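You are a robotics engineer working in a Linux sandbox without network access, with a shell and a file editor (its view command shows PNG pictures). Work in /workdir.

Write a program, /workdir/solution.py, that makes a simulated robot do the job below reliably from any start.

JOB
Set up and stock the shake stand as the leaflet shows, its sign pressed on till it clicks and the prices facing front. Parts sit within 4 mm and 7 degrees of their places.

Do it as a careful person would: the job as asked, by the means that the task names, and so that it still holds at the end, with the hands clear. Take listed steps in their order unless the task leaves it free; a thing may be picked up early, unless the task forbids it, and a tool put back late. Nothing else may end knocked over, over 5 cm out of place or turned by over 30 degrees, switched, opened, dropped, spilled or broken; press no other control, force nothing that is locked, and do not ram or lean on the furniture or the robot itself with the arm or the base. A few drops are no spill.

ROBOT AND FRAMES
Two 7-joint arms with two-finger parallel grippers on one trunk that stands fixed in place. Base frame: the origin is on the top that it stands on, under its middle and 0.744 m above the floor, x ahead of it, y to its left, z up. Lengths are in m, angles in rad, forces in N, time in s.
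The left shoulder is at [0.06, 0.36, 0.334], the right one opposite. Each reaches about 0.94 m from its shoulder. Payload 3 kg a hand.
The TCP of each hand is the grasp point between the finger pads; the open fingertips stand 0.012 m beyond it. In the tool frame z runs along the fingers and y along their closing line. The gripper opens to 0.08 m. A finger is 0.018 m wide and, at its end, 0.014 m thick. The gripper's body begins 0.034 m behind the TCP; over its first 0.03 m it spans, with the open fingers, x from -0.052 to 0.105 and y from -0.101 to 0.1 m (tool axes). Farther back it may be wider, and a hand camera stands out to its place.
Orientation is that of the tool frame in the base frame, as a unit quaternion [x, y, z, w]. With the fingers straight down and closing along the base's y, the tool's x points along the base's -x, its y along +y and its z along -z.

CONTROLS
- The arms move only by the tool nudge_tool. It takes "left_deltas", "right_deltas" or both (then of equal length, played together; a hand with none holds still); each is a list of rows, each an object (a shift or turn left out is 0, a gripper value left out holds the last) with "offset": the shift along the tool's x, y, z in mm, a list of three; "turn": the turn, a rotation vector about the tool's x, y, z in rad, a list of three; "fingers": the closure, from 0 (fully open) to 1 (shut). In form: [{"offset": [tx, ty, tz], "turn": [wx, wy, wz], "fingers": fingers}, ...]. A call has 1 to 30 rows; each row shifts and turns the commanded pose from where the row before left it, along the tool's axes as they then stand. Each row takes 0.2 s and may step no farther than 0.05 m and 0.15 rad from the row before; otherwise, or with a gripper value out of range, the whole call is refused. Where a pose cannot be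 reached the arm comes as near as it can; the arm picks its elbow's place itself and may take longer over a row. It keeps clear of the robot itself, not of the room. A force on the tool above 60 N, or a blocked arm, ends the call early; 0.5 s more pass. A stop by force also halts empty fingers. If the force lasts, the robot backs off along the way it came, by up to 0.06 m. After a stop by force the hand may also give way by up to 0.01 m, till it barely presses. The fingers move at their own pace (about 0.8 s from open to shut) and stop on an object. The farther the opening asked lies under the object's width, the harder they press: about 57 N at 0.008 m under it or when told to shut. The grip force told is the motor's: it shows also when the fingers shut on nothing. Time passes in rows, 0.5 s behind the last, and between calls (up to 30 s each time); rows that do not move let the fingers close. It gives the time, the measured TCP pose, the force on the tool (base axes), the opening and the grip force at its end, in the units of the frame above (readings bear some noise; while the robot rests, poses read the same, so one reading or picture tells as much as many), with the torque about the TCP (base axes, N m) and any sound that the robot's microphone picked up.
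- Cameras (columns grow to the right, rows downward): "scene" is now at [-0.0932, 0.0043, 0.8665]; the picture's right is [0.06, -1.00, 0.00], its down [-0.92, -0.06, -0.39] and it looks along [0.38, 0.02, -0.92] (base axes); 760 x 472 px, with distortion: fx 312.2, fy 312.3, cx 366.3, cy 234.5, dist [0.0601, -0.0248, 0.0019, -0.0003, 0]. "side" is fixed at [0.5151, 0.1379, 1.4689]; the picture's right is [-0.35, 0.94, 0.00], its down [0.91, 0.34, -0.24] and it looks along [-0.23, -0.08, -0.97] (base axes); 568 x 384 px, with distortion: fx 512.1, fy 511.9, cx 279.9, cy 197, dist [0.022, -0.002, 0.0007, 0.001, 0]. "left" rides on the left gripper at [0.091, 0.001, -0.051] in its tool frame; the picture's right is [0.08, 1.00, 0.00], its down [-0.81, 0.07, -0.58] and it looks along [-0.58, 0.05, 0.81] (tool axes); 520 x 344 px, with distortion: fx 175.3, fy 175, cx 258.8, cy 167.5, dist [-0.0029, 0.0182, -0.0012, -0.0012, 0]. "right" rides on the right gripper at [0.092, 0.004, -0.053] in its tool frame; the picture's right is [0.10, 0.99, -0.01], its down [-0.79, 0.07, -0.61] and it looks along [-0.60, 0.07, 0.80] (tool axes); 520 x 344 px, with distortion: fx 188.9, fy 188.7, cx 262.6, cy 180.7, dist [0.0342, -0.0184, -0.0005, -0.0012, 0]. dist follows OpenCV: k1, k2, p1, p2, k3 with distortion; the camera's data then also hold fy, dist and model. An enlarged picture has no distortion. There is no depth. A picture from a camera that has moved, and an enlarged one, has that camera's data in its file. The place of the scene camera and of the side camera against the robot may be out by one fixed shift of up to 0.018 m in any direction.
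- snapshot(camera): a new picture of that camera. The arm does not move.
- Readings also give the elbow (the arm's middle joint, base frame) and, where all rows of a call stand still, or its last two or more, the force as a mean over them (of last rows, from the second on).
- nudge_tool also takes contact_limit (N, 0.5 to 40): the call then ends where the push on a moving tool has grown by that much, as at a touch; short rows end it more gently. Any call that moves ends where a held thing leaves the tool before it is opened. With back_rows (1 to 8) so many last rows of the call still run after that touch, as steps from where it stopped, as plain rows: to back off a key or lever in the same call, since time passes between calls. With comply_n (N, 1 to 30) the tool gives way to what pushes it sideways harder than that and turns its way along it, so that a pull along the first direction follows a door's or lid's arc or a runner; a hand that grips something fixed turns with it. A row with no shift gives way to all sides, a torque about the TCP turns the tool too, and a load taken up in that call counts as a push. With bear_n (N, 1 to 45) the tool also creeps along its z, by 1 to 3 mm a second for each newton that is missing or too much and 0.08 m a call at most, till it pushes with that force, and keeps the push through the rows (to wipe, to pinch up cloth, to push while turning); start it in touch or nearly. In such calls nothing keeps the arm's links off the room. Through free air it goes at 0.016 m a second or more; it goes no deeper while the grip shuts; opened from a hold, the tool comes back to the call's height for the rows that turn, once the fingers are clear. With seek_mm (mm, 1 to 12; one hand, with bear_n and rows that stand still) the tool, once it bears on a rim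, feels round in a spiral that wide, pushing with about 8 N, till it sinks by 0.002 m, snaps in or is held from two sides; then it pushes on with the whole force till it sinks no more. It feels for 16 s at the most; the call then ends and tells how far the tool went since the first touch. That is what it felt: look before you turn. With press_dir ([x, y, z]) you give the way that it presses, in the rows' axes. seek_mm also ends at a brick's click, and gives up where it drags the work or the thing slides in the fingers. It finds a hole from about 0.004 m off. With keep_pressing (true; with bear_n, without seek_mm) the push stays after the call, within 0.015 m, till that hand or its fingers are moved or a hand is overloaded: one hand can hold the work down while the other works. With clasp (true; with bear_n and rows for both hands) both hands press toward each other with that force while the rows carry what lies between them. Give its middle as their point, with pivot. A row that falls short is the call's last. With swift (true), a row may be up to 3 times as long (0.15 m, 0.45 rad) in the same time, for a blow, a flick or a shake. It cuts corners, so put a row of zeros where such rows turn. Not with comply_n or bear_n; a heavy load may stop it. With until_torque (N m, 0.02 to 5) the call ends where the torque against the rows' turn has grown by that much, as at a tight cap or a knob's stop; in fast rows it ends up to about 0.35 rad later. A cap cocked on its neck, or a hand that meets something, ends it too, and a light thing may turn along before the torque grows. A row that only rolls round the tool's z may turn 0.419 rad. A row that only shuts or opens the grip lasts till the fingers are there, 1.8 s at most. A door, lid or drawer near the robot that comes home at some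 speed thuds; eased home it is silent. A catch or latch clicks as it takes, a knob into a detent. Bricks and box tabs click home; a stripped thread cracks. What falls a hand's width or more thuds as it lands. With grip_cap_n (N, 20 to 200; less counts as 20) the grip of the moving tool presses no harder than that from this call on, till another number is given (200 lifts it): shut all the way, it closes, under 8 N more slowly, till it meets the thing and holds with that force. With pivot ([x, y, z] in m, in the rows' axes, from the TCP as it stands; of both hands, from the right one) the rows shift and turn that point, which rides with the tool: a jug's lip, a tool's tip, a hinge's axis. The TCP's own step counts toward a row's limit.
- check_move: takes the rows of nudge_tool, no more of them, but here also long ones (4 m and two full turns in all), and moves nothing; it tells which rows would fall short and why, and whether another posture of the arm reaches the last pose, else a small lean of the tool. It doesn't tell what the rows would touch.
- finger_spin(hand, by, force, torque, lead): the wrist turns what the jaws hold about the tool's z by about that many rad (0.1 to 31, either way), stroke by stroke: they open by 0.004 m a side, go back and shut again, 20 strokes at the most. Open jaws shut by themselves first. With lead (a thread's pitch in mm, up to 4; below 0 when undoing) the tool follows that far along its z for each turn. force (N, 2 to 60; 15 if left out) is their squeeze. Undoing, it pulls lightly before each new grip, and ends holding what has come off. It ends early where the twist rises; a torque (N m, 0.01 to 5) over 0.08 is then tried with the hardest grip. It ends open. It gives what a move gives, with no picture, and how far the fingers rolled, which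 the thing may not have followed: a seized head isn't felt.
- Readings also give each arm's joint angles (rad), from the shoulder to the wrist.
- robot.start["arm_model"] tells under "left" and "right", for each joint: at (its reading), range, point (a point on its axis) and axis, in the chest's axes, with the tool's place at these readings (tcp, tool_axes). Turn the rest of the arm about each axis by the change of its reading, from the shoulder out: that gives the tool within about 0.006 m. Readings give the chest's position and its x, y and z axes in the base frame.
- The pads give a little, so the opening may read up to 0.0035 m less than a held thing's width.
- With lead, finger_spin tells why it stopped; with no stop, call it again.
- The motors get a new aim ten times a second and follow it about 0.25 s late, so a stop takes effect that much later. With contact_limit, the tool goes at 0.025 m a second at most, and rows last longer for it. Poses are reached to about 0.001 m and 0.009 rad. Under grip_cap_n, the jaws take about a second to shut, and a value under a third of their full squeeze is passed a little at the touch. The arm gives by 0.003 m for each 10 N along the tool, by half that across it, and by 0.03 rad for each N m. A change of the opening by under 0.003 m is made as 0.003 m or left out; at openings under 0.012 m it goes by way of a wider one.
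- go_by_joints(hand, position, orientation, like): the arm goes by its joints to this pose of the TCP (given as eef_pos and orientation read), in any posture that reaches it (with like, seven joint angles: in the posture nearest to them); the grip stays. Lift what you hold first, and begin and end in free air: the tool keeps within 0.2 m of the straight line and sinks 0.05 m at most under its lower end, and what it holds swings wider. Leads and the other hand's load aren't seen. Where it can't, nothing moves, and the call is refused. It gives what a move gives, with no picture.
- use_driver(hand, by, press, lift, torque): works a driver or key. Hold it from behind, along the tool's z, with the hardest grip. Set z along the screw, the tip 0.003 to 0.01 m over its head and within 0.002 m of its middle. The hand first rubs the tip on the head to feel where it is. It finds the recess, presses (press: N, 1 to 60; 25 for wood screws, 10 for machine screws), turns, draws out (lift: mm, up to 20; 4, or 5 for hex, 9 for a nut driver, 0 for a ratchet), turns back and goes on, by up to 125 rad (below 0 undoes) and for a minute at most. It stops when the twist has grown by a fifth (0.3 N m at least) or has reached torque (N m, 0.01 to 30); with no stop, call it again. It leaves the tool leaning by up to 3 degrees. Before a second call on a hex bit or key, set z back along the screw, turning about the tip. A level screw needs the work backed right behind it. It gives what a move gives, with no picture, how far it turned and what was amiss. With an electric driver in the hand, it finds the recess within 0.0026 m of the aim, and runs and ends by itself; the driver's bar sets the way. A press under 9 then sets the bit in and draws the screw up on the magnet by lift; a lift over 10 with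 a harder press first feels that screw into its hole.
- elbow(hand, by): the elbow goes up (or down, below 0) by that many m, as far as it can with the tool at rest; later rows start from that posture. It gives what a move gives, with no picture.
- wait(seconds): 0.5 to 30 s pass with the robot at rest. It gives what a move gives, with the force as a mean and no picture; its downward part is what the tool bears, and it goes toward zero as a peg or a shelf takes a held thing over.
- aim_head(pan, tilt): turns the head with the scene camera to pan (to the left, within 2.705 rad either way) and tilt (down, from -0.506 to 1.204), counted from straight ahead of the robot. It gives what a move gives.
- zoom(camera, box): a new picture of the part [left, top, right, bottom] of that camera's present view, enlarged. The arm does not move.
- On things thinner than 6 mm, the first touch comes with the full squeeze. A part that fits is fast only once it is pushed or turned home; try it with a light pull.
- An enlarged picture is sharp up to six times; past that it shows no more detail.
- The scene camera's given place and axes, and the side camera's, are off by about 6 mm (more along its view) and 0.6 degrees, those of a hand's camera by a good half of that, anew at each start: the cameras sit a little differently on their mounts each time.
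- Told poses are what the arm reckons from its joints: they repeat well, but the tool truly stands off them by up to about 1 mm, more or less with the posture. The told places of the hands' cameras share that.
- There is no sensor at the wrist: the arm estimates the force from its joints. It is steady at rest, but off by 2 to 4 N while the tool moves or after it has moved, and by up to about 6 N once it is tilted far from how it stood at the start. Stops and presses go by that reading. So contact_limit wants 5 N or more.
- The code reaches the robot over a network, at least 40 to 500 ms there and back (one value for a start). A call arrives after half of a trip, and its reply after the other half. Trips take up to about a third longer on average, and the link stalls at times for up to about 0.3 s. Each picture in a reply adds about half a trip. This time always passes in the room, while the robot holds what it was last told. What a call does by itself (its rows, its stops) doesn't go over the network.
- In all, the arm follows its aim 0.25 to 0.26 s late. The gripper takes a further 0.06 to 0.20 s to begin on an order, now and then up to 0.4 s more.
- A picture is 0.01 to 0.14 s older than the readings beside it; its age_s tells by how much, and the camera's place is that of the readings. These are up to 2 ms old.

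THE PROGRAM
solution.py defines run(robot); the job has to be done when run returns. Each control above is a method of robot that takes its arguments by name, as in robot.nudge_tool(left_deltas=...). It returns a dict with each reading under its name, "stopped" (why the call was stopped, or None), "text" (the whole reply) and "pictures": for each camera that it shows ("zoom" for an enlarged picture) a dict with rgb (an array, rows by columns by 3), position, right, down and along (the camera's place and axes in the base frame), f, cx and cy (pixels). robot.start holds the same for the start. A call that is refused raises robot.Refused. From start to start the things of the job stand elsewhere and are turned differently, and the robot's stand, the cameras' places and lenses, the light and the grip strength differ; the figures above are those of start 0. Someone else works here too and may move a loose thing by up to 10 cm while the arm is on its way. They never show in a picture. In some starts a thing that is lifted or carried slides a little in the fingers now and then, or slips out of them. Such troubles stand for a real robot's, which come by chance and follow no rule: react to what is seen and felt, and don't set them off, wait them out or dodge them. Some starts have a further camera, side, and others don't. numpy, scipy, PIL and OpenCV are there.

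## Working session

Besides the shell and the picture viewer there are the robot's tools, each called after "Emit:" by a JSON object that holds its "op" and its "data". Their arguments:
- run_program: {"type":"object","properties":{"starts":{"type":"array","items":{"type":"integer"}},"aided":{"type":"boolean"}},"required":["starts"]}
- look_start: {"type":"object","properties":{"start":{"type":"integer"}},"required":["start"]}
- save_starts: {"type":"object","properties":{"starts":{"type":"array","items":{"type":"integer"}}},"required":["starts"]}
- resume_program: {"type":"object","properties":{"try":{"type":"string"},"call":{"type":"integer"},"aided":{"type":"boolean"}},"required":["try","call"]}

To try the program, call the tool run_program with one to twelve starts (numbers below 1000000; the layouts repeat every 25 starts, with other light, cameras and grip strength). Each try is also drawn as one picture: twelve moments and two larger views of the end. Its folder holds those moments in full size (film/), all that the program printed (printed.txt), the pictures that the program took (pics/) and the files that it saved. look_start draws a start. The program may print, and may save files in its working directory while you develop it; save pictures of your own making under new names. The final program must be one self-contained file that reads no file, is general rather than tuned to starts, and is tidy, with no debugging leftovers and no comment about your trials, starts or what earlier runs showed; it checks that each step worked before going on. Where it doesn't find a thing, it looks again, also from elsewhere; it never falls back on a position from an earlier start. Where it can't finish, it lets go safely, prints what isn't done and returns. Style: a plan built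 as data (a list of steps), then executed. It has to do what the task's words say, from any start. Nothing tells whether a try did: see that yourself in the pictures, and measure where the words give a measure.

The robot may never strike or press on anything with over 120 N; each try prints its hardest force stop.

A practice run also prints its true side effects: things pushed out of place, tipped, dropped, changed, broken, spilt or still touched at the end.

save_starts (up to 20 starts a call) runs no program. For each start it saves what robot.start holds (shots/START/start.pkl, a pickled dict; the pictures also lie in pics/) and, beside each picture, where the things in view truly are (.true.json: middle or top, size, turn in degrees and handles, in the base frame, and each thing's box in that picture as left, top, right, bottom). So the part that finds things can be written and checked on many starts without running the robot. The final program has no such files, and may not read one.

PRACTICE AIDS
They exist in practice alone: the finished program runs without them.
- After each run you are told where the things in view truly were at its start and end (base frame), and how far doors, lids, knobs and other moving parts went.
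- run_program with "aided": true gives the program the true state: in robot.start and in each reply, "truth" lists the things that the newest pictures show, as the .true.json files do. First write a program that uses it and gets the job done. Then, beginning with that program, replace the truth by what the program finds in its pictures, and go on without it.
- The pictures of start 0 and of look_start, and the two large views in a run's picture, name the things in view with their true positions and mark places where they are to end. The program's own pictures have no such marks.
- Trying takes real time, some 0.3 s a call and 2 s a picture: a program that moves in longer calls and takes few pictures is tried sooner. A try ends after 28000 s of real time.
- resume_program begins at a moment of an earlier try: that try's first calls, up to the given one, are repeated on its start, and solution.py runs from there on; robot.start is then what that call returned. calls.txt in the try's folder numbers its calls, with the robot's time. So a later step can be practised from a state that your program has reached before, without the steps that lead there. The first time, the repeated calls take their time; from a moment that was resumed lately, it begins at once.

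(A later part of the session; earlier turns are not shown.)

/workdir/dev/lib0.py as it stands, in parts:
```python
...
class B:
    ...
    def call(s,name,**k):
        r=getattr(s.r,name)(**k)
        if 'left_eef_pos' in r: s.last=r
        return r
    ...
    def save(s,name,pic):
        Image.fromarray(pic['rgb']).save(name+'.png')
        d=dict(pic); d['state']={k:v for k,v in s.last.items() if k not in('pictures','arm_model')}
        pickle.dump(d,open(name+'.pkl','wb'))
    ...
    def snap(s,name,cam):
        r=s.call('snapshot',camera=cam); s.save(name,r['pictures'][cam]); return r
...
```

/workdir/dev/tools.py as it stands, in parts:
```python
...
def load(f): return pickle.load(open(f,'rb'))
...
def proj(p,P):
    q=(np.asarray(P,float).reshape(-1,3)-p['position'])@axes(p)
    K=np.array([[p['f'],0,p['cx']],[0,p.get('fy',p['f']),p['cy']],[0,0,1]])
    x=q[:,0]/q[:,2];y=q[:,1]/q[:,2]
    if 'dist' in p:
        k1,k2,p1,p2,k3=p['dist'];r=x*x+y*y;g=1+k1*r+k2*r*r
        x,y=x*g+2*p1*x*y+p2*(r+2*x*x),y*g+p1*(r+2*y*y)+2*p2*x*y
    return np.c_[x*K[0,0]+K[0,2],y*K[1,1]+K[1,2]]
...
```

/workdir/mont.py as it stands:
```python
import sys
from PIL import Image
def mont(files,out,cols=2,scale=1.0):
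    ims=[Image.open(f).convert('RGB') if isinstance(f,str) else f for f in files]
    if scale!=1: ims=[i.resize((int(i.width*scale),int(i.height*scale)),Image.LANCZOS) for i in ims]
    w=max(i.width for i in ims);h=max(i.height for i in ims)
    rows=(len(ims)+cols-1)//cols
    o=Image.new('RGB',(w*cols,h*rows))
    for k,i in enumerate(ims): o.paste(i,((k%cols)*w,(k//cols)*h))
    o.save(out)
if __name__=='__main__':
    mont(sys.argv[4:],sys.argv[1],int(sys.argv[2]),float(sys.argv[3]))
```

View /workdir/v/a.png

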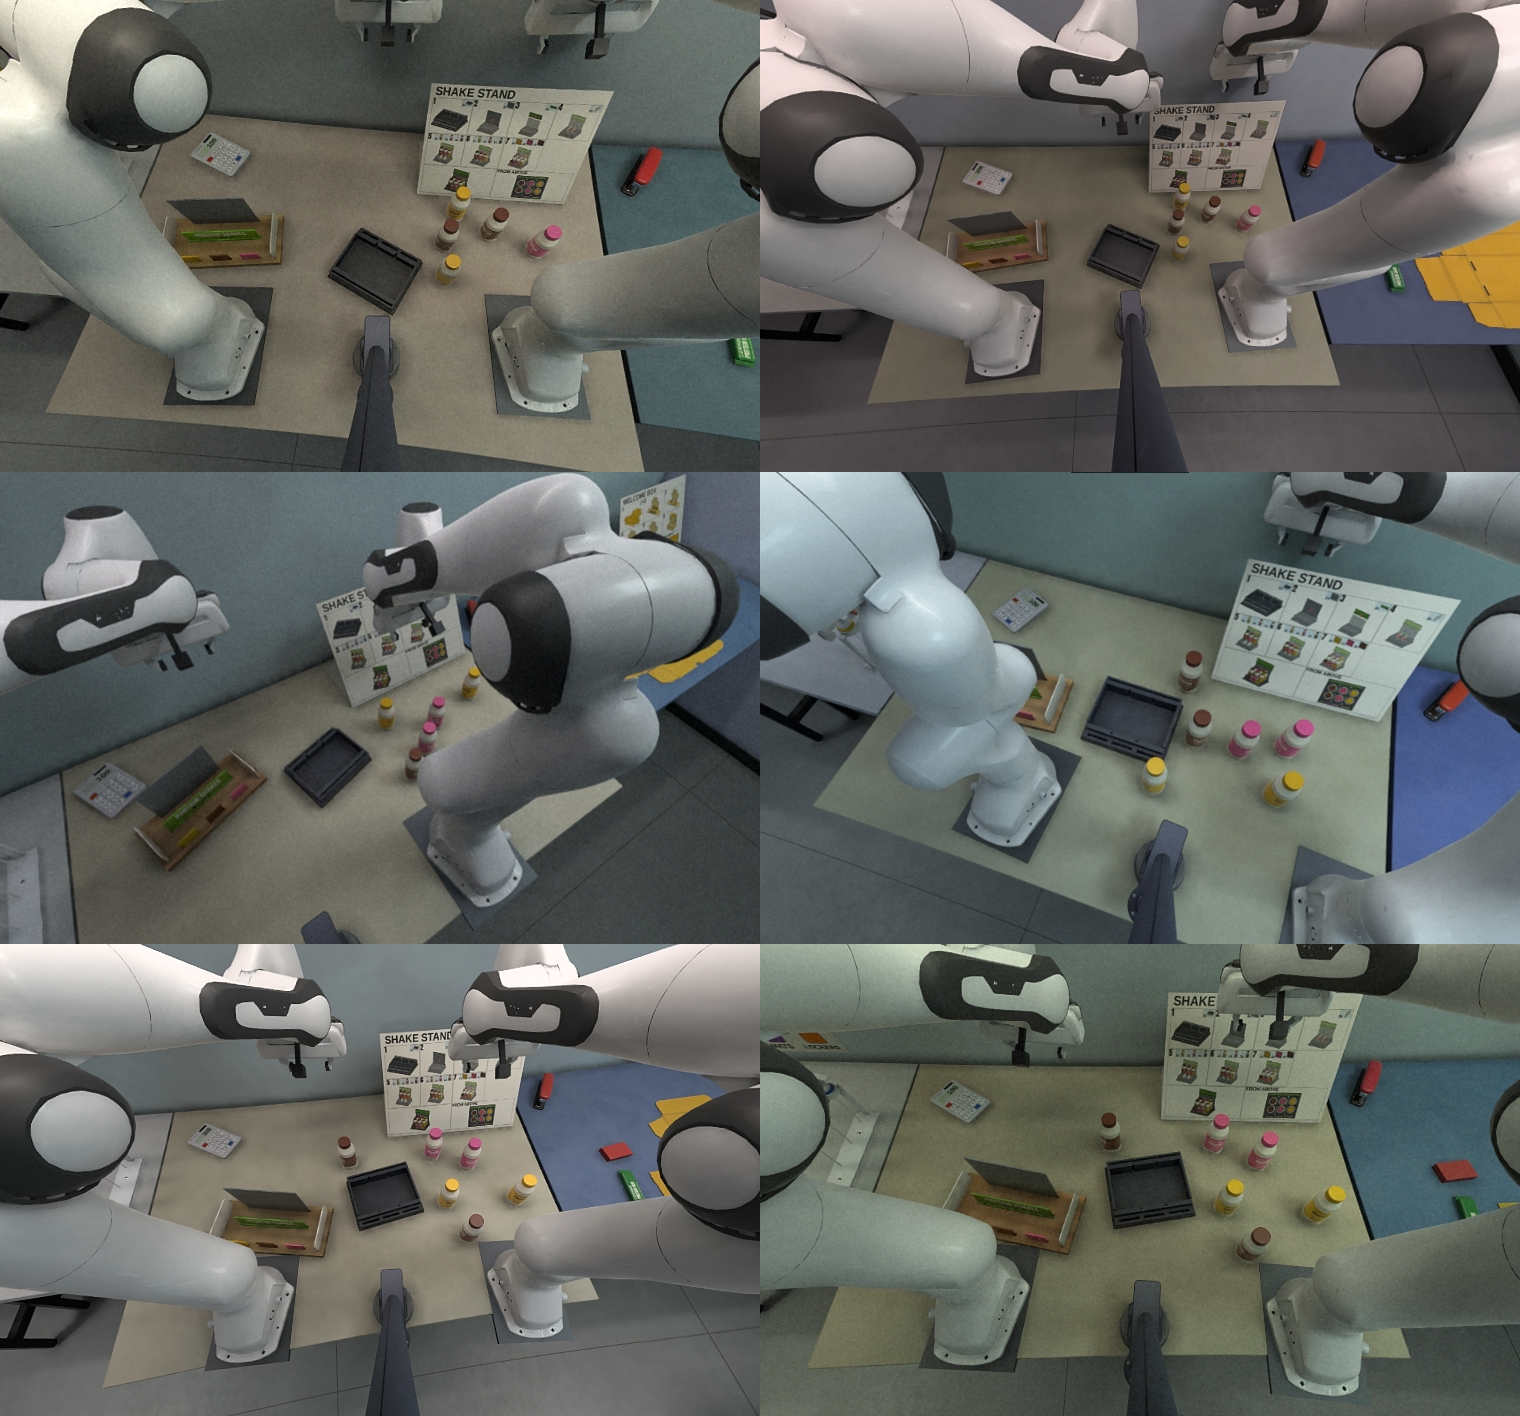

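```bash
cd /workdir; mkdir -p src; cat > src/10_geometry.py <<'E'
import itertools
from dataclasses import dataclass, field

import cv2
import numpy as np
from scipy import ndimage
from scipy.optimize import least_squares
from scipy.spatial.transform import Rotation

MM = 0.001
UP = np.array([0.0, 0.0, 1.0])
HANDS = ("left", "right")


class Trouble(Exception):
    """A step did not work out; the message says why."""


# ---------------------------------------------------------------------------
# Poses (4 x 4 matrices)
# ---------------------------------------------------------------------------

def shift(x=0.0, y=0.0, z=0.0):
    pose = np.eye(4)
    pose[:3, 3] = x, y, z
    return pose


def turn(x=0.0, y=0.0, z=0.0):
    pose = np.eye(4)
    pose[:3, :3] = cv2.Rodrigues(np.array([x, y, z], float))[0]
    return pose


def inverse(pose):
    out = np.eye(4)
    out[:3, :3] = pose[:3, :3].T
    out[:3, 3] = -pose[:3, :3].T @ pose[:3, 3]
    return out


def apply(pose, points):
    return np.asarray(points, float) @ pose[:3, :3].T + pose[:3, 3]


def rotation_vector(pose):
    return Rotation.from_matrix(pose[:3, :3]).as_rotvec()


def small_motion(values):
    """The pose of a shift (first three values) and a rotation vector."""
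    return shift(*values[:3]) @ turn(*values[3:6])


def yaw_of(pose):
    return float(np.arctan2(pose[1, 0], pose[0, 0]))


def gap_between(a, b):
    """Distance and angle from pose a to pose b."""
    step = inverse(a) @ b
    return np.linalg.norm(step[:3, 3]), np.linalg.norm(rotation_vector(step))


def blend(a, b, share):
    pose = a @ turn(*(rotation_vector(inverse(a) @ b) * share))
    pose[:3, 3] = a[:3, 3] + (b[:3, 3] - a[:3, 3]) * share
    return pose


def unit(vector):
    vector = np.asarray(vector, float)
    return vector / np.maximum(np.linalg.norm(vector, axis=-1, keepdims=True), 1e-12)


FINGERS_DOWN = turn(y=np.pi)
E
cat > src/20_arm.py <<'E'


# ---------------------------------------------------------------------------
# Arm kinematics
# ---------------------------------------------------------------------------

LINK_A = (0, 0, 0, 0.0825, -0.0825, 0, 0.088)
LINK_D = (0, 0, 0.316, 0, 0.384, 0, 0)
LINK_TWIST = np.pi / 2 * np.array([0, -1, 1, 1, -1, 1, 1])
JOINT_SIGN = np.array([1, 1, 1, -1, 1, -1, 1])
JOINT_ZERO = np.array([0, 0, 0, 0, 0, np.pi, np.pi / 4])
LAST_LINK_TO_TOOL = shift(z=0.207) @ turn(z=-np.pi / 4)

# Balls that cover the links: link number, middle in the link's frame, radius (mm).
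LINK_BALLS = np.array([
    (1, 0, -80, 0, 60), (1, 0, -30, 0, 60), (1, 0, -25, -70, 60),
    (2, 0, 0, 30, 60), (2, 0, 0, 80, 60), (2, 0, -70, 30, 60), (2, 0, -120, 0, 60),
    (2, 0, -170, 0, 60), (3, 0, 0, -100, 60), (3, 20, 20, -55, 55), (3, 82, 60, 0, 55),
    (3, 82, 20, 0, 55), (4, 0, 0, 20, 55), (4, 0, 0, 60, 55), (4, -60, 50, 20, 55),
    (4, -82, 95, 0, 58), (5, 0, 0, -255, 57), (5, 0, 0, -220, 57), (5, 0, 45, -180, 48),
    (5, 0, 75, -140, 33), (5, 0, 85, -105, 32), (5, 0, 88, -70, 34), (5, 0, 85, -40, 42),
    (5, 0, 80, 0, 52), (5, 0, 45, 0, 50), (6, 0, 0, 5, 50), (6, 45, 10, 0, 48),
    (6, 88, 35, 0, 50), (6, 88, -10, 0, 47), (7, 0, 0, 62, 47), (7, 38, 38, 80, 25),
    (7, 58, 58, 84, 22)], float)


class Arm:
    """Kinematics of one arm. Joint angles are counted as the robot reads them."""

    def __init__(self, hand, start):
        model = start["arm_model"][hand]
        self.hand = hand
        self.low, self.high = np.array(model["range"]).T
        self.shoulder = np.add(start["chest position"], model["point"][0])
        self.mirror = np.diag([1.0, np.sign(model["axis"][0][2]), 1.0, 1.0])
        self.root = shift(*self.shoulder) @ self.mirror
        self.tip = LAST_LINK_TO_TOOL @ self.mirror

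    def frames(self, joints):
        """Frames of the seven links and of the tool: (postures, 8, 4, 4)."""
        angles = np.atleast_2d(joints) * JOINT_SIGN + JOINT_ZERO
        cos, sin = np.cos(angles), np.sin(angles)
        cos_t, sin_t = np.cos(LINK_TWIST), np.sin(LINK_TWIST)
        steps = np.zeros(angles.shape + (4, 4))
        steps[..., 0, 0], steps[..., 0, 1], steps[..., 0, 3] = cos, -sin, LINK_A
        steps[..., 1, 0], steps[..., 1, 1] = sin * cos_t, cos * cos_t
        steps[..., 2, 0], steps[..., 2, 1] = sin * sin_t, cos * sin_t
        steps[..., 1, 2], steps[..., 1, 3] = -sin_t, -sin_t * LINK_D
        steps[..., 2, 2], steps[..., 2, 3] = cos_t, cos_t * LINK_D
        steps[..., 3, 3] = 1
        frames = np.empty((len(angles), 8, 4, 4))
        frame = self.root
        for link in range(7):
            frame = frames[:, link] = frame @ steps[:, link]
        frames[:, 7] = frame @ self.tip
        return frames

    def tool(self, joints):
        return self.frames(joints)[0, 7]

    @staticmethod
    def balls(frames):
        """Middles of LINK_BALLS for each posture."""
        own = frames[:, LINK_BALLS[:, 0].astype(int) - 1]
        return np.einsum("nbij,bj->nbi", own[..., :3, :3], LINK_BALLS[:, 1:4] * MM) + own[..., :3, 3]

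    def slack(self, joints):
        """How far the tightest joint is from the end of its range."""
        return np.minimum(joints - self.low, self.high - joints).min(axis=-1)

    def postures(self, pose, count=96):
        """Postures that reach the pose, solved in closed form for many last-joint angles."""
        last = np.linalg.inv(self.root) @ pose @ np.linalg.inv(self.tip)
        q7 = np.tile(np.linspace(self.low[6], self.high[6], count) + JOINT_ZERO[6], 2)
        branch = np.repeat([1.0, -1.0], count)
        x6 = np.outer(np.cos(q7), last[:3, 0]) - np.outer(np.sin(q7), last[:3, 1])
        y6 = np.broadcast_to(-last[:3, 2], x6.shape)
        wrist = last[:3, 3] - LINK_A[6] * x6
        a, upper, fore = LINK_A[3], LINK_D[2], LINK_D[4]
        long_a, long_b = np.hypot(a, upper), np.hypot(a, fore)
        with np.errstate(invalid="ignore"):
            inner = np.arccos((long_a ** 2 + long_b ** 2 - (wrist ** 2).sum(1)) / (2 * long_a * long_b))
            bend = np.pi + np.arctan2(a, upper) + np.arctan2(a, fore) - inner
            along = fore + upper * np.cos(bend) + a * np.sin(bend)
            on_x, on_y = (wrist * x6).sum(1), (wrist * y6).sum(1)
            q6 = np.arctan2(on_x, on_y) + branch * np.arccos(along / np.hypot(on_x, on_y))
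        q6 = (q6 + 1) % (2 * np.pi) - 1
        z5 = np.sin(q6)[:, None] * x6 + np.cos(q6)[:, None] * y6
        x5 = np.cos(q6)[:, None] * x6 - np.sin(q6)[:, None] * y6
        across = a * np.cos(bend) - upper * np.sin(bend) - a
        x4 = (wrist - along[:, None] * z5) / across[:, None]
        q5 = np.arctan2((np.cross(x4, x5) * z5).sum(1), (x4 * x5).sum(1))
        z3 = np.cos(bend)[:, None] * z5 - np.sin(bend)[:, None] * x4
        x3 = np.sin(bend)[:, None] * z5 + np.cos(bend)[:, None] * x4
        y3 = np.cross(z3, x3)
        found = []
        for side in (1, -1):
            q1 = np.arctan2(side * z3[:, 1], side * z3[:, 0])
            q2 = side * np.arccos(np.clip(z3[:, 2], -1, 1))
            q3 = np.arctan2(side * y3[:, 2], -side * x3[:, 2])
            found.append(np.stack([q1, q2, q3, -bend, q5, q6, q7], axis=1))
        joints = (np.concatenate(found) - JOINT_ZERO) * JOINT_SIGN
        joints = joints[np.isfinite(joints).all(axis=1)]
        return joints[self.slack(joints) > 0]

    def follow(self, joints, pose):
        """The postures at a nearby pose that the least joint motion leads to, and which got there."""
        joints = np.array(np.atleast_2d(joints), float)
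        for _ in range(8):
            frames = self.frames(joints)
            tool = frames[:, 7]
            twist = 0.5 * np.cross(tool[:, :3, :3], pose[:3, :3], axis=-2).sum(axis=-1)
            error = np.concatenate([pose[:3, 3] - tool[:, :3, 3], twist], axis=1)
            if np.abs(error).max() < 2e-4:
                break
            axes = frames[:, :7, :3, 2]
            arms = tool[:, None, :3, 3] - frames[:, :7, :3, 3]
            columns = np.concatenate([np.cross(axes, arms), axes], axis=2)
            gram = columns.transpose(0, 2, 1) @ columns + 1e-5 * np.eye(6)
            step = (columns @ np.linalg.solve(gram, error[..., None]))[..., 0]
            joints += step / np.maximum(1, np.abs(step).max(axis=1, keepdims=True) / 0.25)
        return joints, np.abs(error).max(axis=1) < 1e-3
E
cat > dev/t1.py <<'E'
import sys; sys.path.insert(0,'dev')
exec(open('src/10_geometry.py').read()+open('src/20_arm.py').read())
from tools import *
from mont import mont
st=load('shots/0/start.pkl')
arms={h:Arm(h,st) for h in HANDS}
def T(s,h):
    p,R=pose(s,h);M=np.eye(4);M[:3,:3]=R;M[:3,3]=p;return M
prev=None
for f in ['h0_a','h1_a','h2_a','base0','base1','base2','base3','base4']:
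    s=load('runs/004_start0/%s.pkl'%f)['state']
    for h in HANDS:
        q=np.array(s[h+'_joint angles']);M=arms[h].tool(q)
        Q=arms[h].postures(M,2000)
        print(f,h,np.round((M-T(s,h))[:3,3]*1000,1),np.round(gap_between(M,T(s,h))[1],4),len(Q),np.abs(Q-q).max(1).min().round(3),np.abs(arms[h].frames(Q)[:,7]-M).max())
    if f[0]=='b':
        q=np.array(s['left_joint angles']);a=arms['left']
        if prev is not None:
            qq=prev
            for i in range(1,8): qq,ok=a.follow(qq,blend(a.tool(prev),a.tool(q),i/7))
            print('   pred',qq.round(3),q)
        prev=q
ims=[]
for f in ['runs/003_start0/a_scene.pkl','runs/003_start0/a_side.pkl','runs/004_start0/h0_a.pkl','runs/004_start0/h1_a.pkl']:
    p=load(f);im=cv2.resize(p['rgb'],None,fx=1.3,fy=1.3)
    for h in HANDS:
        B=Arm.balls(arms[h].frames(p['state'][h+'_joint angles']))[0]
        for b,r in zip(B,LINK_BALLS[:,4]*MM):
            d=b-p['position']
            if d@p['along']<0.5*np.linalg.norm(d): continue
            u=unit(np.cross(d,[1,2,3]));v=unit(np.cross(d,u));t=np.linspace(0,6.29,30)
            uv=proj(p,b+r*(np.outer(np.cos(t),u)+np.outer(np.sin(t),v)))*1.3
            cv2.polylines(im,[uv.astype(np.int32)],True,(255,0,0))
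    ims.append(Image.fromarray(im))
mont(ims,'v/a.png',2)
E
python3 dev/t1.py; python3 mont.py v/b.png 3 1 shots/{1,2,3,5,7,8,25,27,30}/pics/000_side.png
```

```text
h0_a left [ 0.6 -0.1 -0.2] 3.1394 1328 0.002 1.2388094022819374e-15
h0_a right [0.  0.5 0.1] 3.1412 1678 0.011 1.2158243162252447e-15
h1_a left [-0.  -0.1  0.1] 3.1399 958 0.004 1.052001367962685e-15
h1_a right [0.  0.5 0.1] 3.1412 1678 0.011 1.2158243162252447e-15
h2_a left [ 0.3  0.4 -0.9] 3.1414 1330 0.003 1.0430024899310553e-15
h2_a right [0.  0.5 0.1] 3.1412 1678 0.011 1.2158243162252447e-15
base0 left [ 0.3 -0.1 -0.1] 3.1415 1198 0.008 3.774758283725532e-15
base0 right [ 0.2  0.1 -0.3] 3.1412 1416 0.001 9.51760100852822e-16
base1 left [ 0.7 -0.2 -0.1] 3.1414 1156 0.009 3.3861802251067274e-15
base1 right [ 0.2  0.1 -0.3] 3.1412 1416 0.001 9.51760100852822e-16
   pred [[ 2.156  2.336 -3.726  3.621 -0.049 -1.653 -0.539]] [ 0.764 -0.129  0.419  2.539  0.023  0.983 -0.147]
base2 left [ 0.7 -0.  -0.1] 3.1388 998 0.005 3.1363800445660672e-15
base2 right [ 0.2  0.1 -0.3] 3.1412 1416 0.001 9.51760100852822e-16
   pred [[ 3.149 -0.212 -3.795  3.484  0.461 -0.119  0.135]] [ 0.827 -0.19   0.429  2.621 -0.159  0.871 -0.742]
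base3 left [0.1 0.2 0.1] 3.1411 1003 0.002 1.3942839938163587e-15
base3 right [ 0.2  0.1 -0.3] 3.1412 1416 0.001 9.51760100852822e-16
   pred [[ 0.694 -1.44   7.732  3.723  5.431  6.246  7.64 ]] [ 0.918 -0.29   0.354  2.765 -0.26   0.654 -1.412]
base4 left [-0.2 -0.7  0.5] 3.1412 1194 0.0 7.632783294297951e-15
base4 right [ 0.2  0.1 -0.3] 3.1412 1416 0.001 9.51760100852822e-16
   pred [[4.297 1.11  1.359 3.734 1.446 3.814 4.659]] [ 1.072 -0.358  0.136  2.899 -0.304  0.408 -2.19 ]
```

View /workdir/v/a.png

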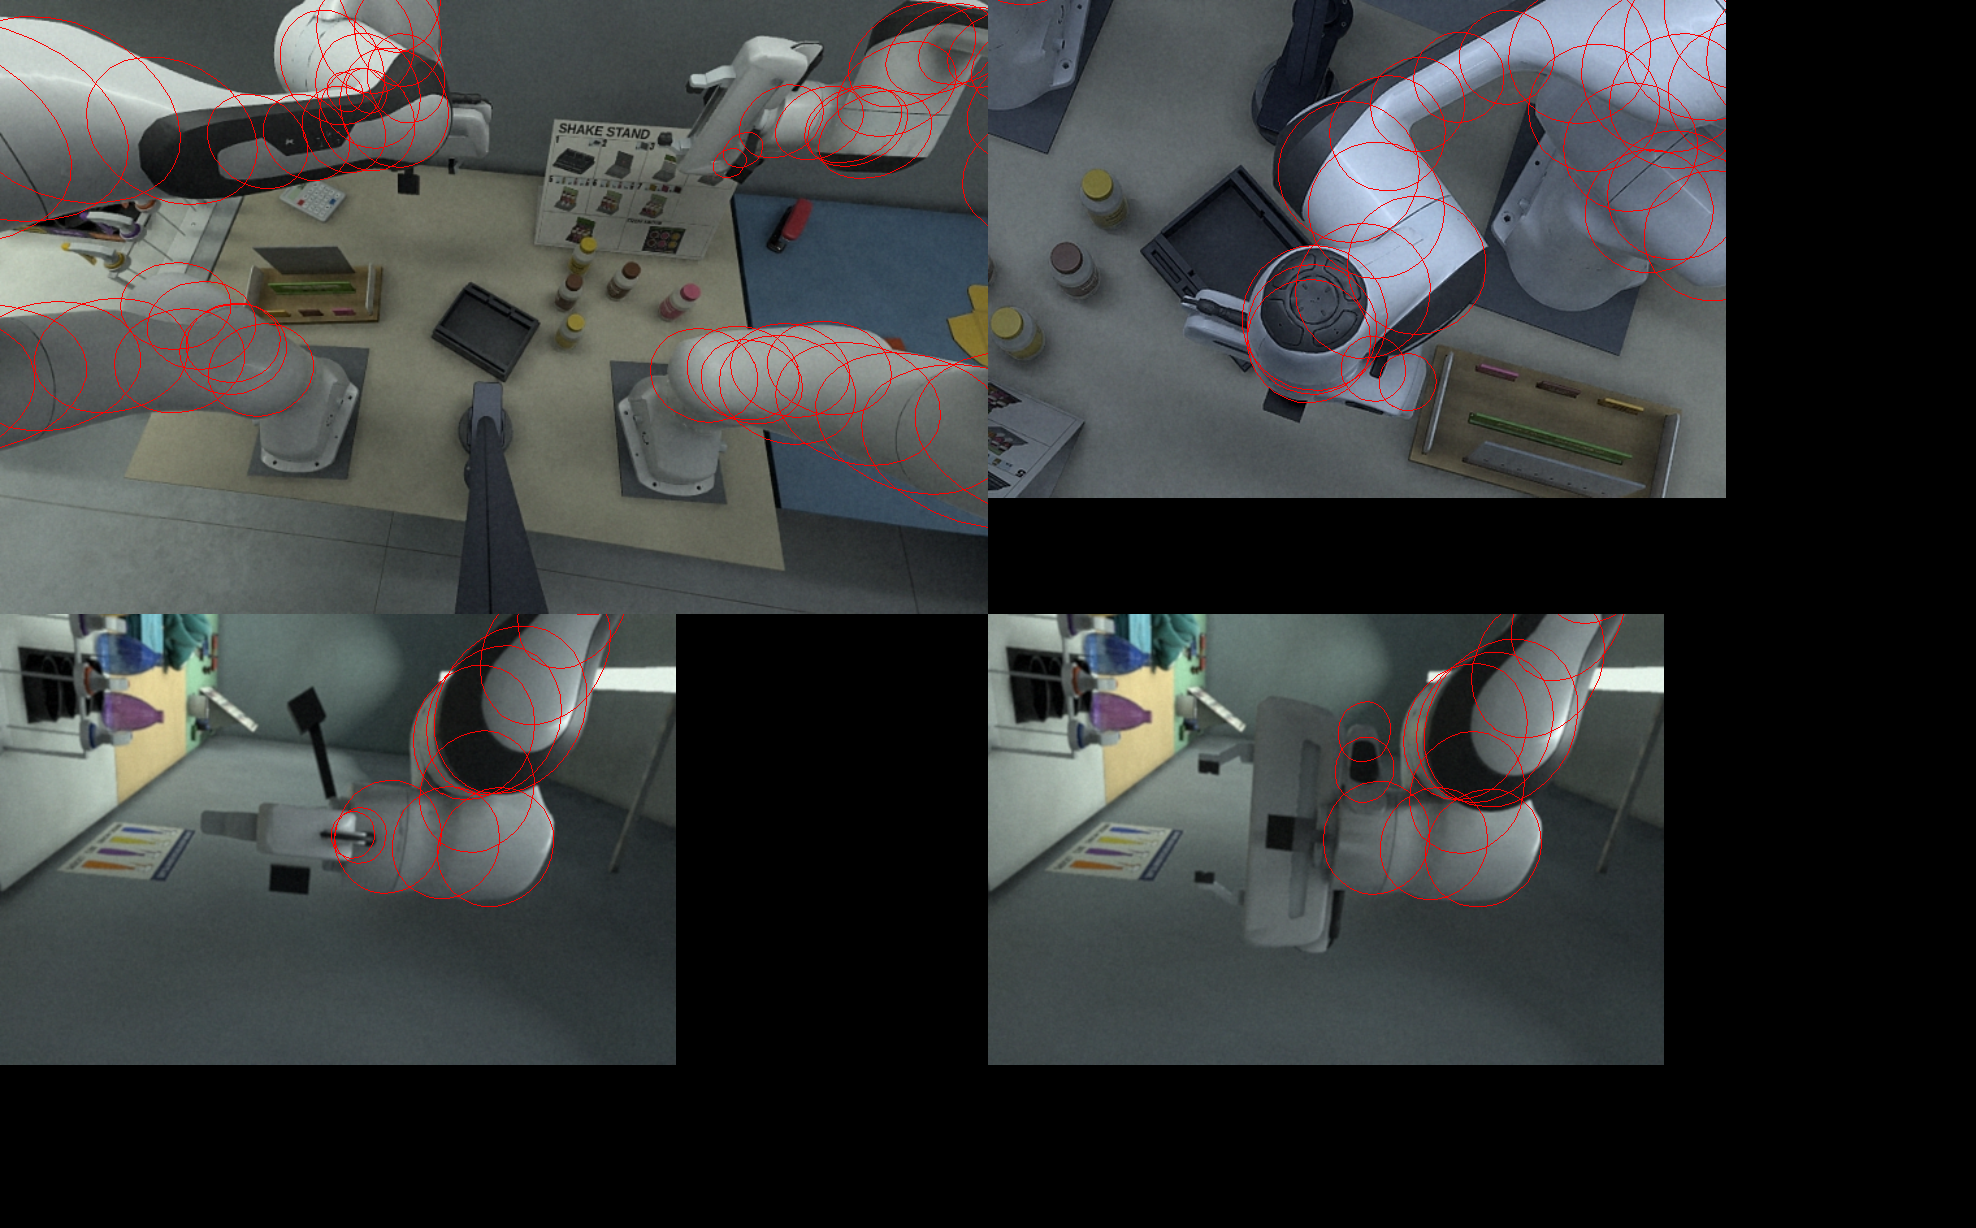

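View /workdir/v/b.png

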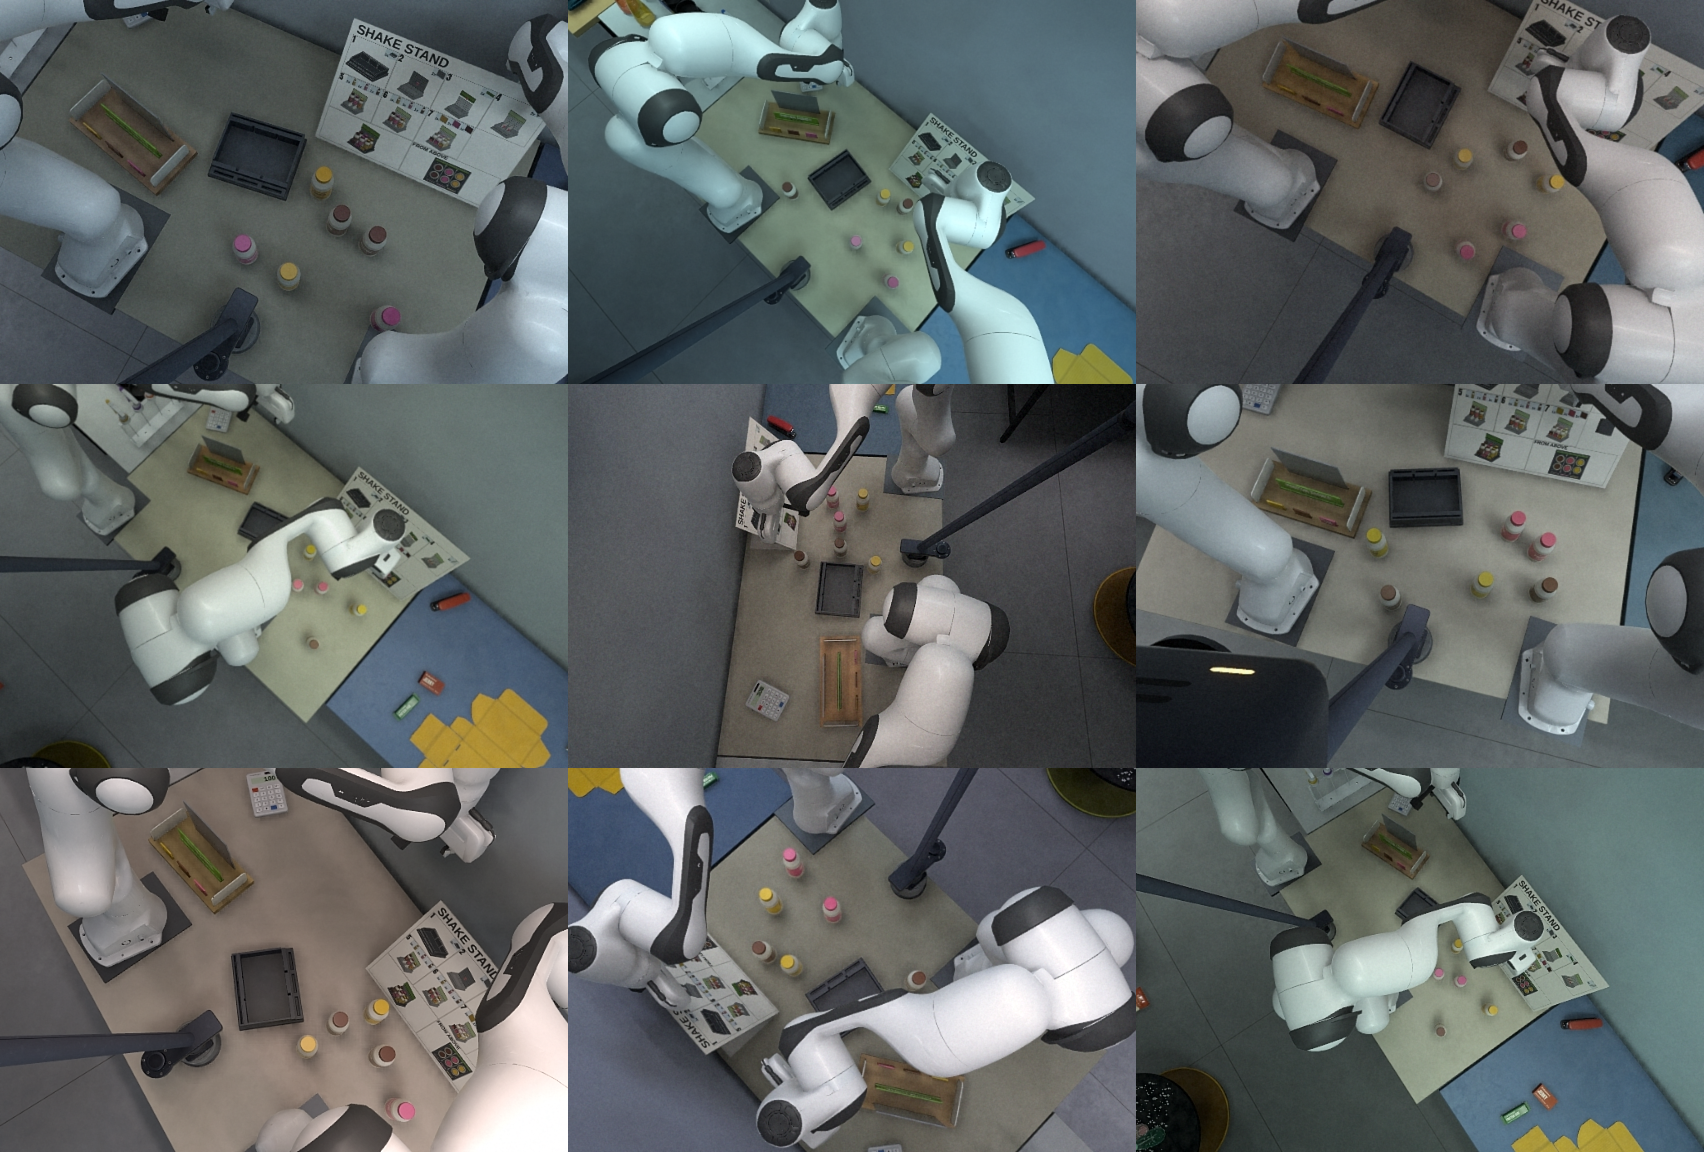

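```bash
cd /workdir; sed -i 's/turn(z=-np.pi \/ 4)/turn(z=0.75 * np.pi)/' src/20_arm.py
python3 - <<'E'
import re
s=open('src/20_arm.py').read()
s=s.replace("axes = frames[:, :7, :3, 2]\n","axes = frames[:, :7, :3, 2] * JOINT_SIGN[:, None] * self.mirror[1, 1]\n")
s=s.replace("(1, 0, -80, 0, 60)","(1, 0, -72, 0, 57)").replace("(2, 0, 0, 80, 60)","(2, 0, 0, 72, 57)").replace("(7, 58, 58, 84, 22)","(7, 52, 52, 84, 20)")
open('src/20_arm.py','w').write(s)
E
python3 dev/t1.py | grep -B2 pred | grep -v right
cat > dev/e3.py <<'E'
def run(robot):
    b=B(robot)
    arms={h:Arm(h,robot.start) for h in HANDS}
    def gj(h,T,pref=None):
        Q=arms[h].postures(T,200);q0=np.array(b.last[h+'_joint angles'])
        Q=Q[arms[h].slack(Q)>0.1]
        ref=q0 if pref is None else np.array(pref)
        q=Q[np.argmin(np.nansum((Q-ref)**2,axis=1))]
        t0=b.last['t']
        try: r=b.call('go_by_joints',hand=h,position=T[:3,3].tolist(),orientation=Rot.from_matrix(T[:3,:3]).as_quat().tolist(),like=q.tolist())
        except robot.Refused as e: print('refused',e);return
        p1,R1=b.pose(h)
        print('gj',round(r['t']-t0,1),'s maxdq',np.abs(q-q0).max().round(2),q.round(2),'dq',(np.array(r[h+'_joint angles'])-q).round(3),np.round((p1-T[:3,3])*1000,1),r['stopped'])
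        return r
    def go(h,T):
        q=np.array(b.last[h+'_joint angles']);T0=arms[h].tool(q)
        for i in range(1,11): q,ok=arms[h].follow(q,blend(T0,T,i/10))
        b.go(h,T[:3,3],T[:3,:3]);print('    pred',q.round(3))
    nan=np.nan
    T=shift(0.4,0.2,0.35)@FINGERS_DOWN
    r=gj('left',T);print(r['text'])
    for q3 in (1.0,-1.0,2.0):
        gj('left',T,[nan,nan,q3,nan,nan,nan,nan])
        b.call('nudge_tool',left_deltas=[{}]*10);print('  still',b.last['left_joint angles'])
        go('left',shift(z=-0.1)@T);go('left',T)
    gj('left',T,[0,nan,0,nan,nan,nan,nan])
    gj('left',T@turn(z=3),[0,nan,0,nan,0,nan,nan])
    gj('left',shift(0.25,0.7,0.45)@FINGERS_DOWN,[0,nan,0,nan,0,nan,nan])
    gj('left',shift(0.3,0.0,0.45)@FINGERS_DOWN,[0,nan,0,nan,0,nan,nan])
    gj('left',shift(0.3,0.6,0.45)@FINGERS_DOWN,[0,nan,0,nan,0,nan,nan])
    b.snap('scene1','scene')
    gj('right',shift(0.32,-0.1,0.25)@turn(x=0.5)@turn(y=0.4)@FINGERS_DOWN,[0,nan,0,nan,0,nan,nan])
    b.snap('r1','right')
    gj('right',shift(0.1,-0.15,0.25)@turn(z=-1.5)@turn(y=0.0)@FINGERS_DOWN)
    b.snap('r2','right')
    gj('right',shift(0.4,0.1,0.25)@turn(z=1.2)@turn(y=0.5)@FINGERS_DOWN)
    b.snap('r3','right')
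    gj('right',shift(0.15,0.15,0.25)@turn(z=1.2)@turn(y=0.3)@FINGERS_DOWN)
    b.snap('r4','right')
    gj('right',shift(0.35,-0.3,0.45)@FINGERS_DOWN,[0,nan,0,nan,0,nan,nan])
    gj('right',shift(0.3,-0.6,0.45)@FINGERS_DOWN,[0,nan,0,nan,0,nan,nan])
    b.snap('scene2','scene')
E
cat src/10* src/20* dev/lib0.py dev/e3.py > solution.py
```

```text
base1 left [ 0.7 -0.2 -0.1] 0.0023 1156 0.009 3.3861802251067274e-15
   pred [[ 0.768 -0.129  0.415  2.539  0.022  0.983 -0.146]] [ 0.764 -0.129  0.419  2.539  0.023  0.983 -0.147]
base2 left [ 0.7 -0.  -0.1] 0.0029 998 0.005 3.0808688933348094e-15
   pred [[ 0.832 -0.19   0.424  2.621 -0.16   0.871 -0.741]] [ 0.827 -0.19   0.429  2.621 -0.159  0.871 -0.742]
base3 left [0.1 0.2 0.1] 0.0007 1003 0.002 1.5126788710517758e-15
   pred [[ 0.92  -0.29   0.352  2.765 -0.261  0.654 -1.411]] [ 0.918 -0.29   0.354  2.765 -0.26   0.654 -1.412]
base4 left [-0.2 -0.7  0.5] 0.0021 1194 0.0 7.688294445529209e-15
   pred [[ 1.069 -0.358  0.139  2.899 -0.301  0.408 -2.192]] [ 1.072 -0.358  0.136  2.899 -0.304  0.408 -2.19 ]
```

Emit:
{"op": "run_program", "data": {"starts": [0], "aided": true}}

```text
start 0: the program crashed; ended at 49 s after 21 calls; force stops 0; side effects: none; picture: runs/006_start0/film.png
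truly, at the start (base frame, m): stand base middle [0.211, 0.008, 0.018], turned 61.0 degrees; punched back panel middle [0.323, 0.4, 0.072], turned -85.0 degrees; lane divider middle [0.266, 0.523, 0.029], turned 95.0 degrees; lane divider middle [0.286, 0.269, 0.029], turned 95.0 degrees; price ticket middle [0.224, 0.392, 0.021], turned 95.0 degrees; shake bottle middle [0.287, -0.166, 0.054], turned -8.0 degrees; shake bottle middle [0.321, -0.284, 0.054], turned -148.0 degrees; price ticket middle [0.229, 0.321, 0.021], turned 95.0 degrees; shake bottle middle [0.147, -0.44, 0.054], turned 87.0 degrees; shake bottle middle [0.277, -0.395, 0.054], turned -165.0 degrees; price ticket middle [0.218, 0.462, 0.021], turned 95.0 degrees; shake bottle middle [0.199, -0.165, 0.054], turned 156.0 degrees; shake bottle middle [0.376, -0.199, 0.054], turned 61.0 degrees; header sign middle [0.28, 0.396, 0.029], turned 95.0 degrees; stand leaflet middle [0.515, -0.3, 0.12], turned -94.0 degrees
truly, at the end (base frame, m): stand base middle [0.211, 0.008, 0.018], turned 61.0 degrees; punched back panel middle [0.323, 0.4, 0.072], turned -85.0 degrees; lane divider middle [0.266, 0.523, 0.029], turned 95.0 degrees; lane divider middle [0.286, 0.269, 0.029], turned 95.0 degrees; price ticket middle [0.224, 0.392, 0.021], turned 95.0 degrees; shake bottle middle [0.287, -0.166, 0.054], turned -8.0 degrees; shake bottle middle [0.321, -0.284, 0.054], turned -148.0 degrees; price ticket middle [0.229, 0.321, 0.021], turned 95.0 degrees; shake bottle middle [0.147, -0.44, 0.054], turned 87.0 degrees; shake bottle middle [0.277, -0.395, 0.054], turned -165.0 degrees; price ticket middle [0.218, 0.462, 0.021], turned 95.0 degrees; shake bottle middle [0.199, -0.165, 0.054], turned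 156.0 degrees; shake bottle middle [0.376, -0.199, 0.054], turned 61.0 degrees; header sign middle [0.28, 0.396, 0.029], turned 95.0 degrees; stand leaflet middle [0.515, -0.3, 0.12], turned -94.0 degrees; purple-collared spray head middle [0.345, 0.757, 0.095], turned -94.0 degrees
 [[ 1.79  -1.241 -0.984  2.473 -0.911  1.641  1.246]]
gj 6.7 s maxdq 3.14 [-1.28  1.34  2.15  2.46 -0.97  1.73  1.3 ] dq [-0.029 -0.041  0.003  0.006  0.021 -0.038 -0.022] [-0.6 -0.5  0.2] None
  still [-1.309, 1.299, 2.154, 2.468, -0.946, 1.693, 1.278]
go left [0.4  0.2  0.25] err [ 0.4  0.  -0.1] [-0.002 -0.002  0.002] [-1.346, 1.337, 1.925, 2.615, -1.152, 1.541, 1.302] t 26.1
    pred [[-1.348  1.337  1.925  2.615 -1.15   1.54   1.303]]
go left [0.4  0.2  0.35] err [0.2 1.1 0.9] [ 0.004  0.004 -0.006] [-1.312, 1.3, 2.154, 2.464, -0.942, 1.693, 1.281] t 27.4
    pred [[-1.309  1.3    2.153  2.467 -0.946  1.693  1.279]]
gj 5.1 s maxdq 1.92 [ 0.18 -0.57  0.23  2.56  0.14  1.14  0.32] dq [ 0.     0.001 -0.    -0.001  0.004 -0.002 -0.003] [-0.3 -0.5  0. ] None
gj 4.9 s maxdq 2.99 [ 0.2  -0.56  0.22  2.56  0.13  1.14 -2.67] dq [ 0.02   0.004 -0.017  0.001 -0.012 -0.004  0.014] [ 0.  -0.2 -0.3] None
gj 3.3 s maxdq 1.86 [-0.44 -0.62 -0.48  2.29 -0.27  1.43 -0.8 ] dq [ 0.001  0.     0.     0.001 -0.001 -0.     0.002] [0.  0.1 0.1] None
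gj 3.1 s maxdq 1.61 [ 0.45 -0.45  0.44  2.18  0.19  1.38  0.81] dq [-0.001  0.     0.003 -0.002 -0.004  0.     0.004] [-0.2 -0.3  0.2] None
gj 2.7 s maxdq 1.36 [-0.31 -0.75 -0.34  2.4  -0.23  1.47 -0.54] dq [ 0.002 -0.002 -0.003 -0.     0.001 -0.003 -0.   ] [-0.3  0.2  0.1] None
gj 2.3 s maxdq 0.77 [ 0.39 -0.35  0.14  2.69  0.77  1.09 -0.05] dq [-0.026 -0.004  0.03  -0.001  0.004  0.003  0.001] [-0.7  0.7  0.3] None
Traceback (most recent call last):
  File "solution.py", line 291, in run
    gj('right',shift(0.1,-0.15,0.25)@turn(z=-1.5)@turn(y=0.0)@FINGERS_DOWN)
    ~~^^^^^^^^^^^^^^^^^^^^^^^^^^^^^^^^^^^^^^^^^^^^^^^^^^^^^^^^^^^^^^^^^^^^^
  File "solution.py", line 265, in gj
    q=Q[np.argmin(np.nansum((Q-ref)**2,axis=1))]
        ~~~~~~~~~^^^^^^^^^^^^^^^^^^^^^^^^^^^^^^
ValueError: attempt to get argmin of an empty sequence
```

```bash
cd /workdir/runs/005_start0; cut -c1-300 printed.txt | head -42 | grep -v '^left_\|^right_\|^chest';  python3 ../../mont.py ../../v/a.png 2 1.1 r?.png scene?.png
```

```text
bash: cd: /workdir/runs/005_start0: No such file or directory
cut: printed.txt: No such file or directory
python3.13: can't open file '/workdir/../../mont.py': [Errno 2] No such file or directory
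```

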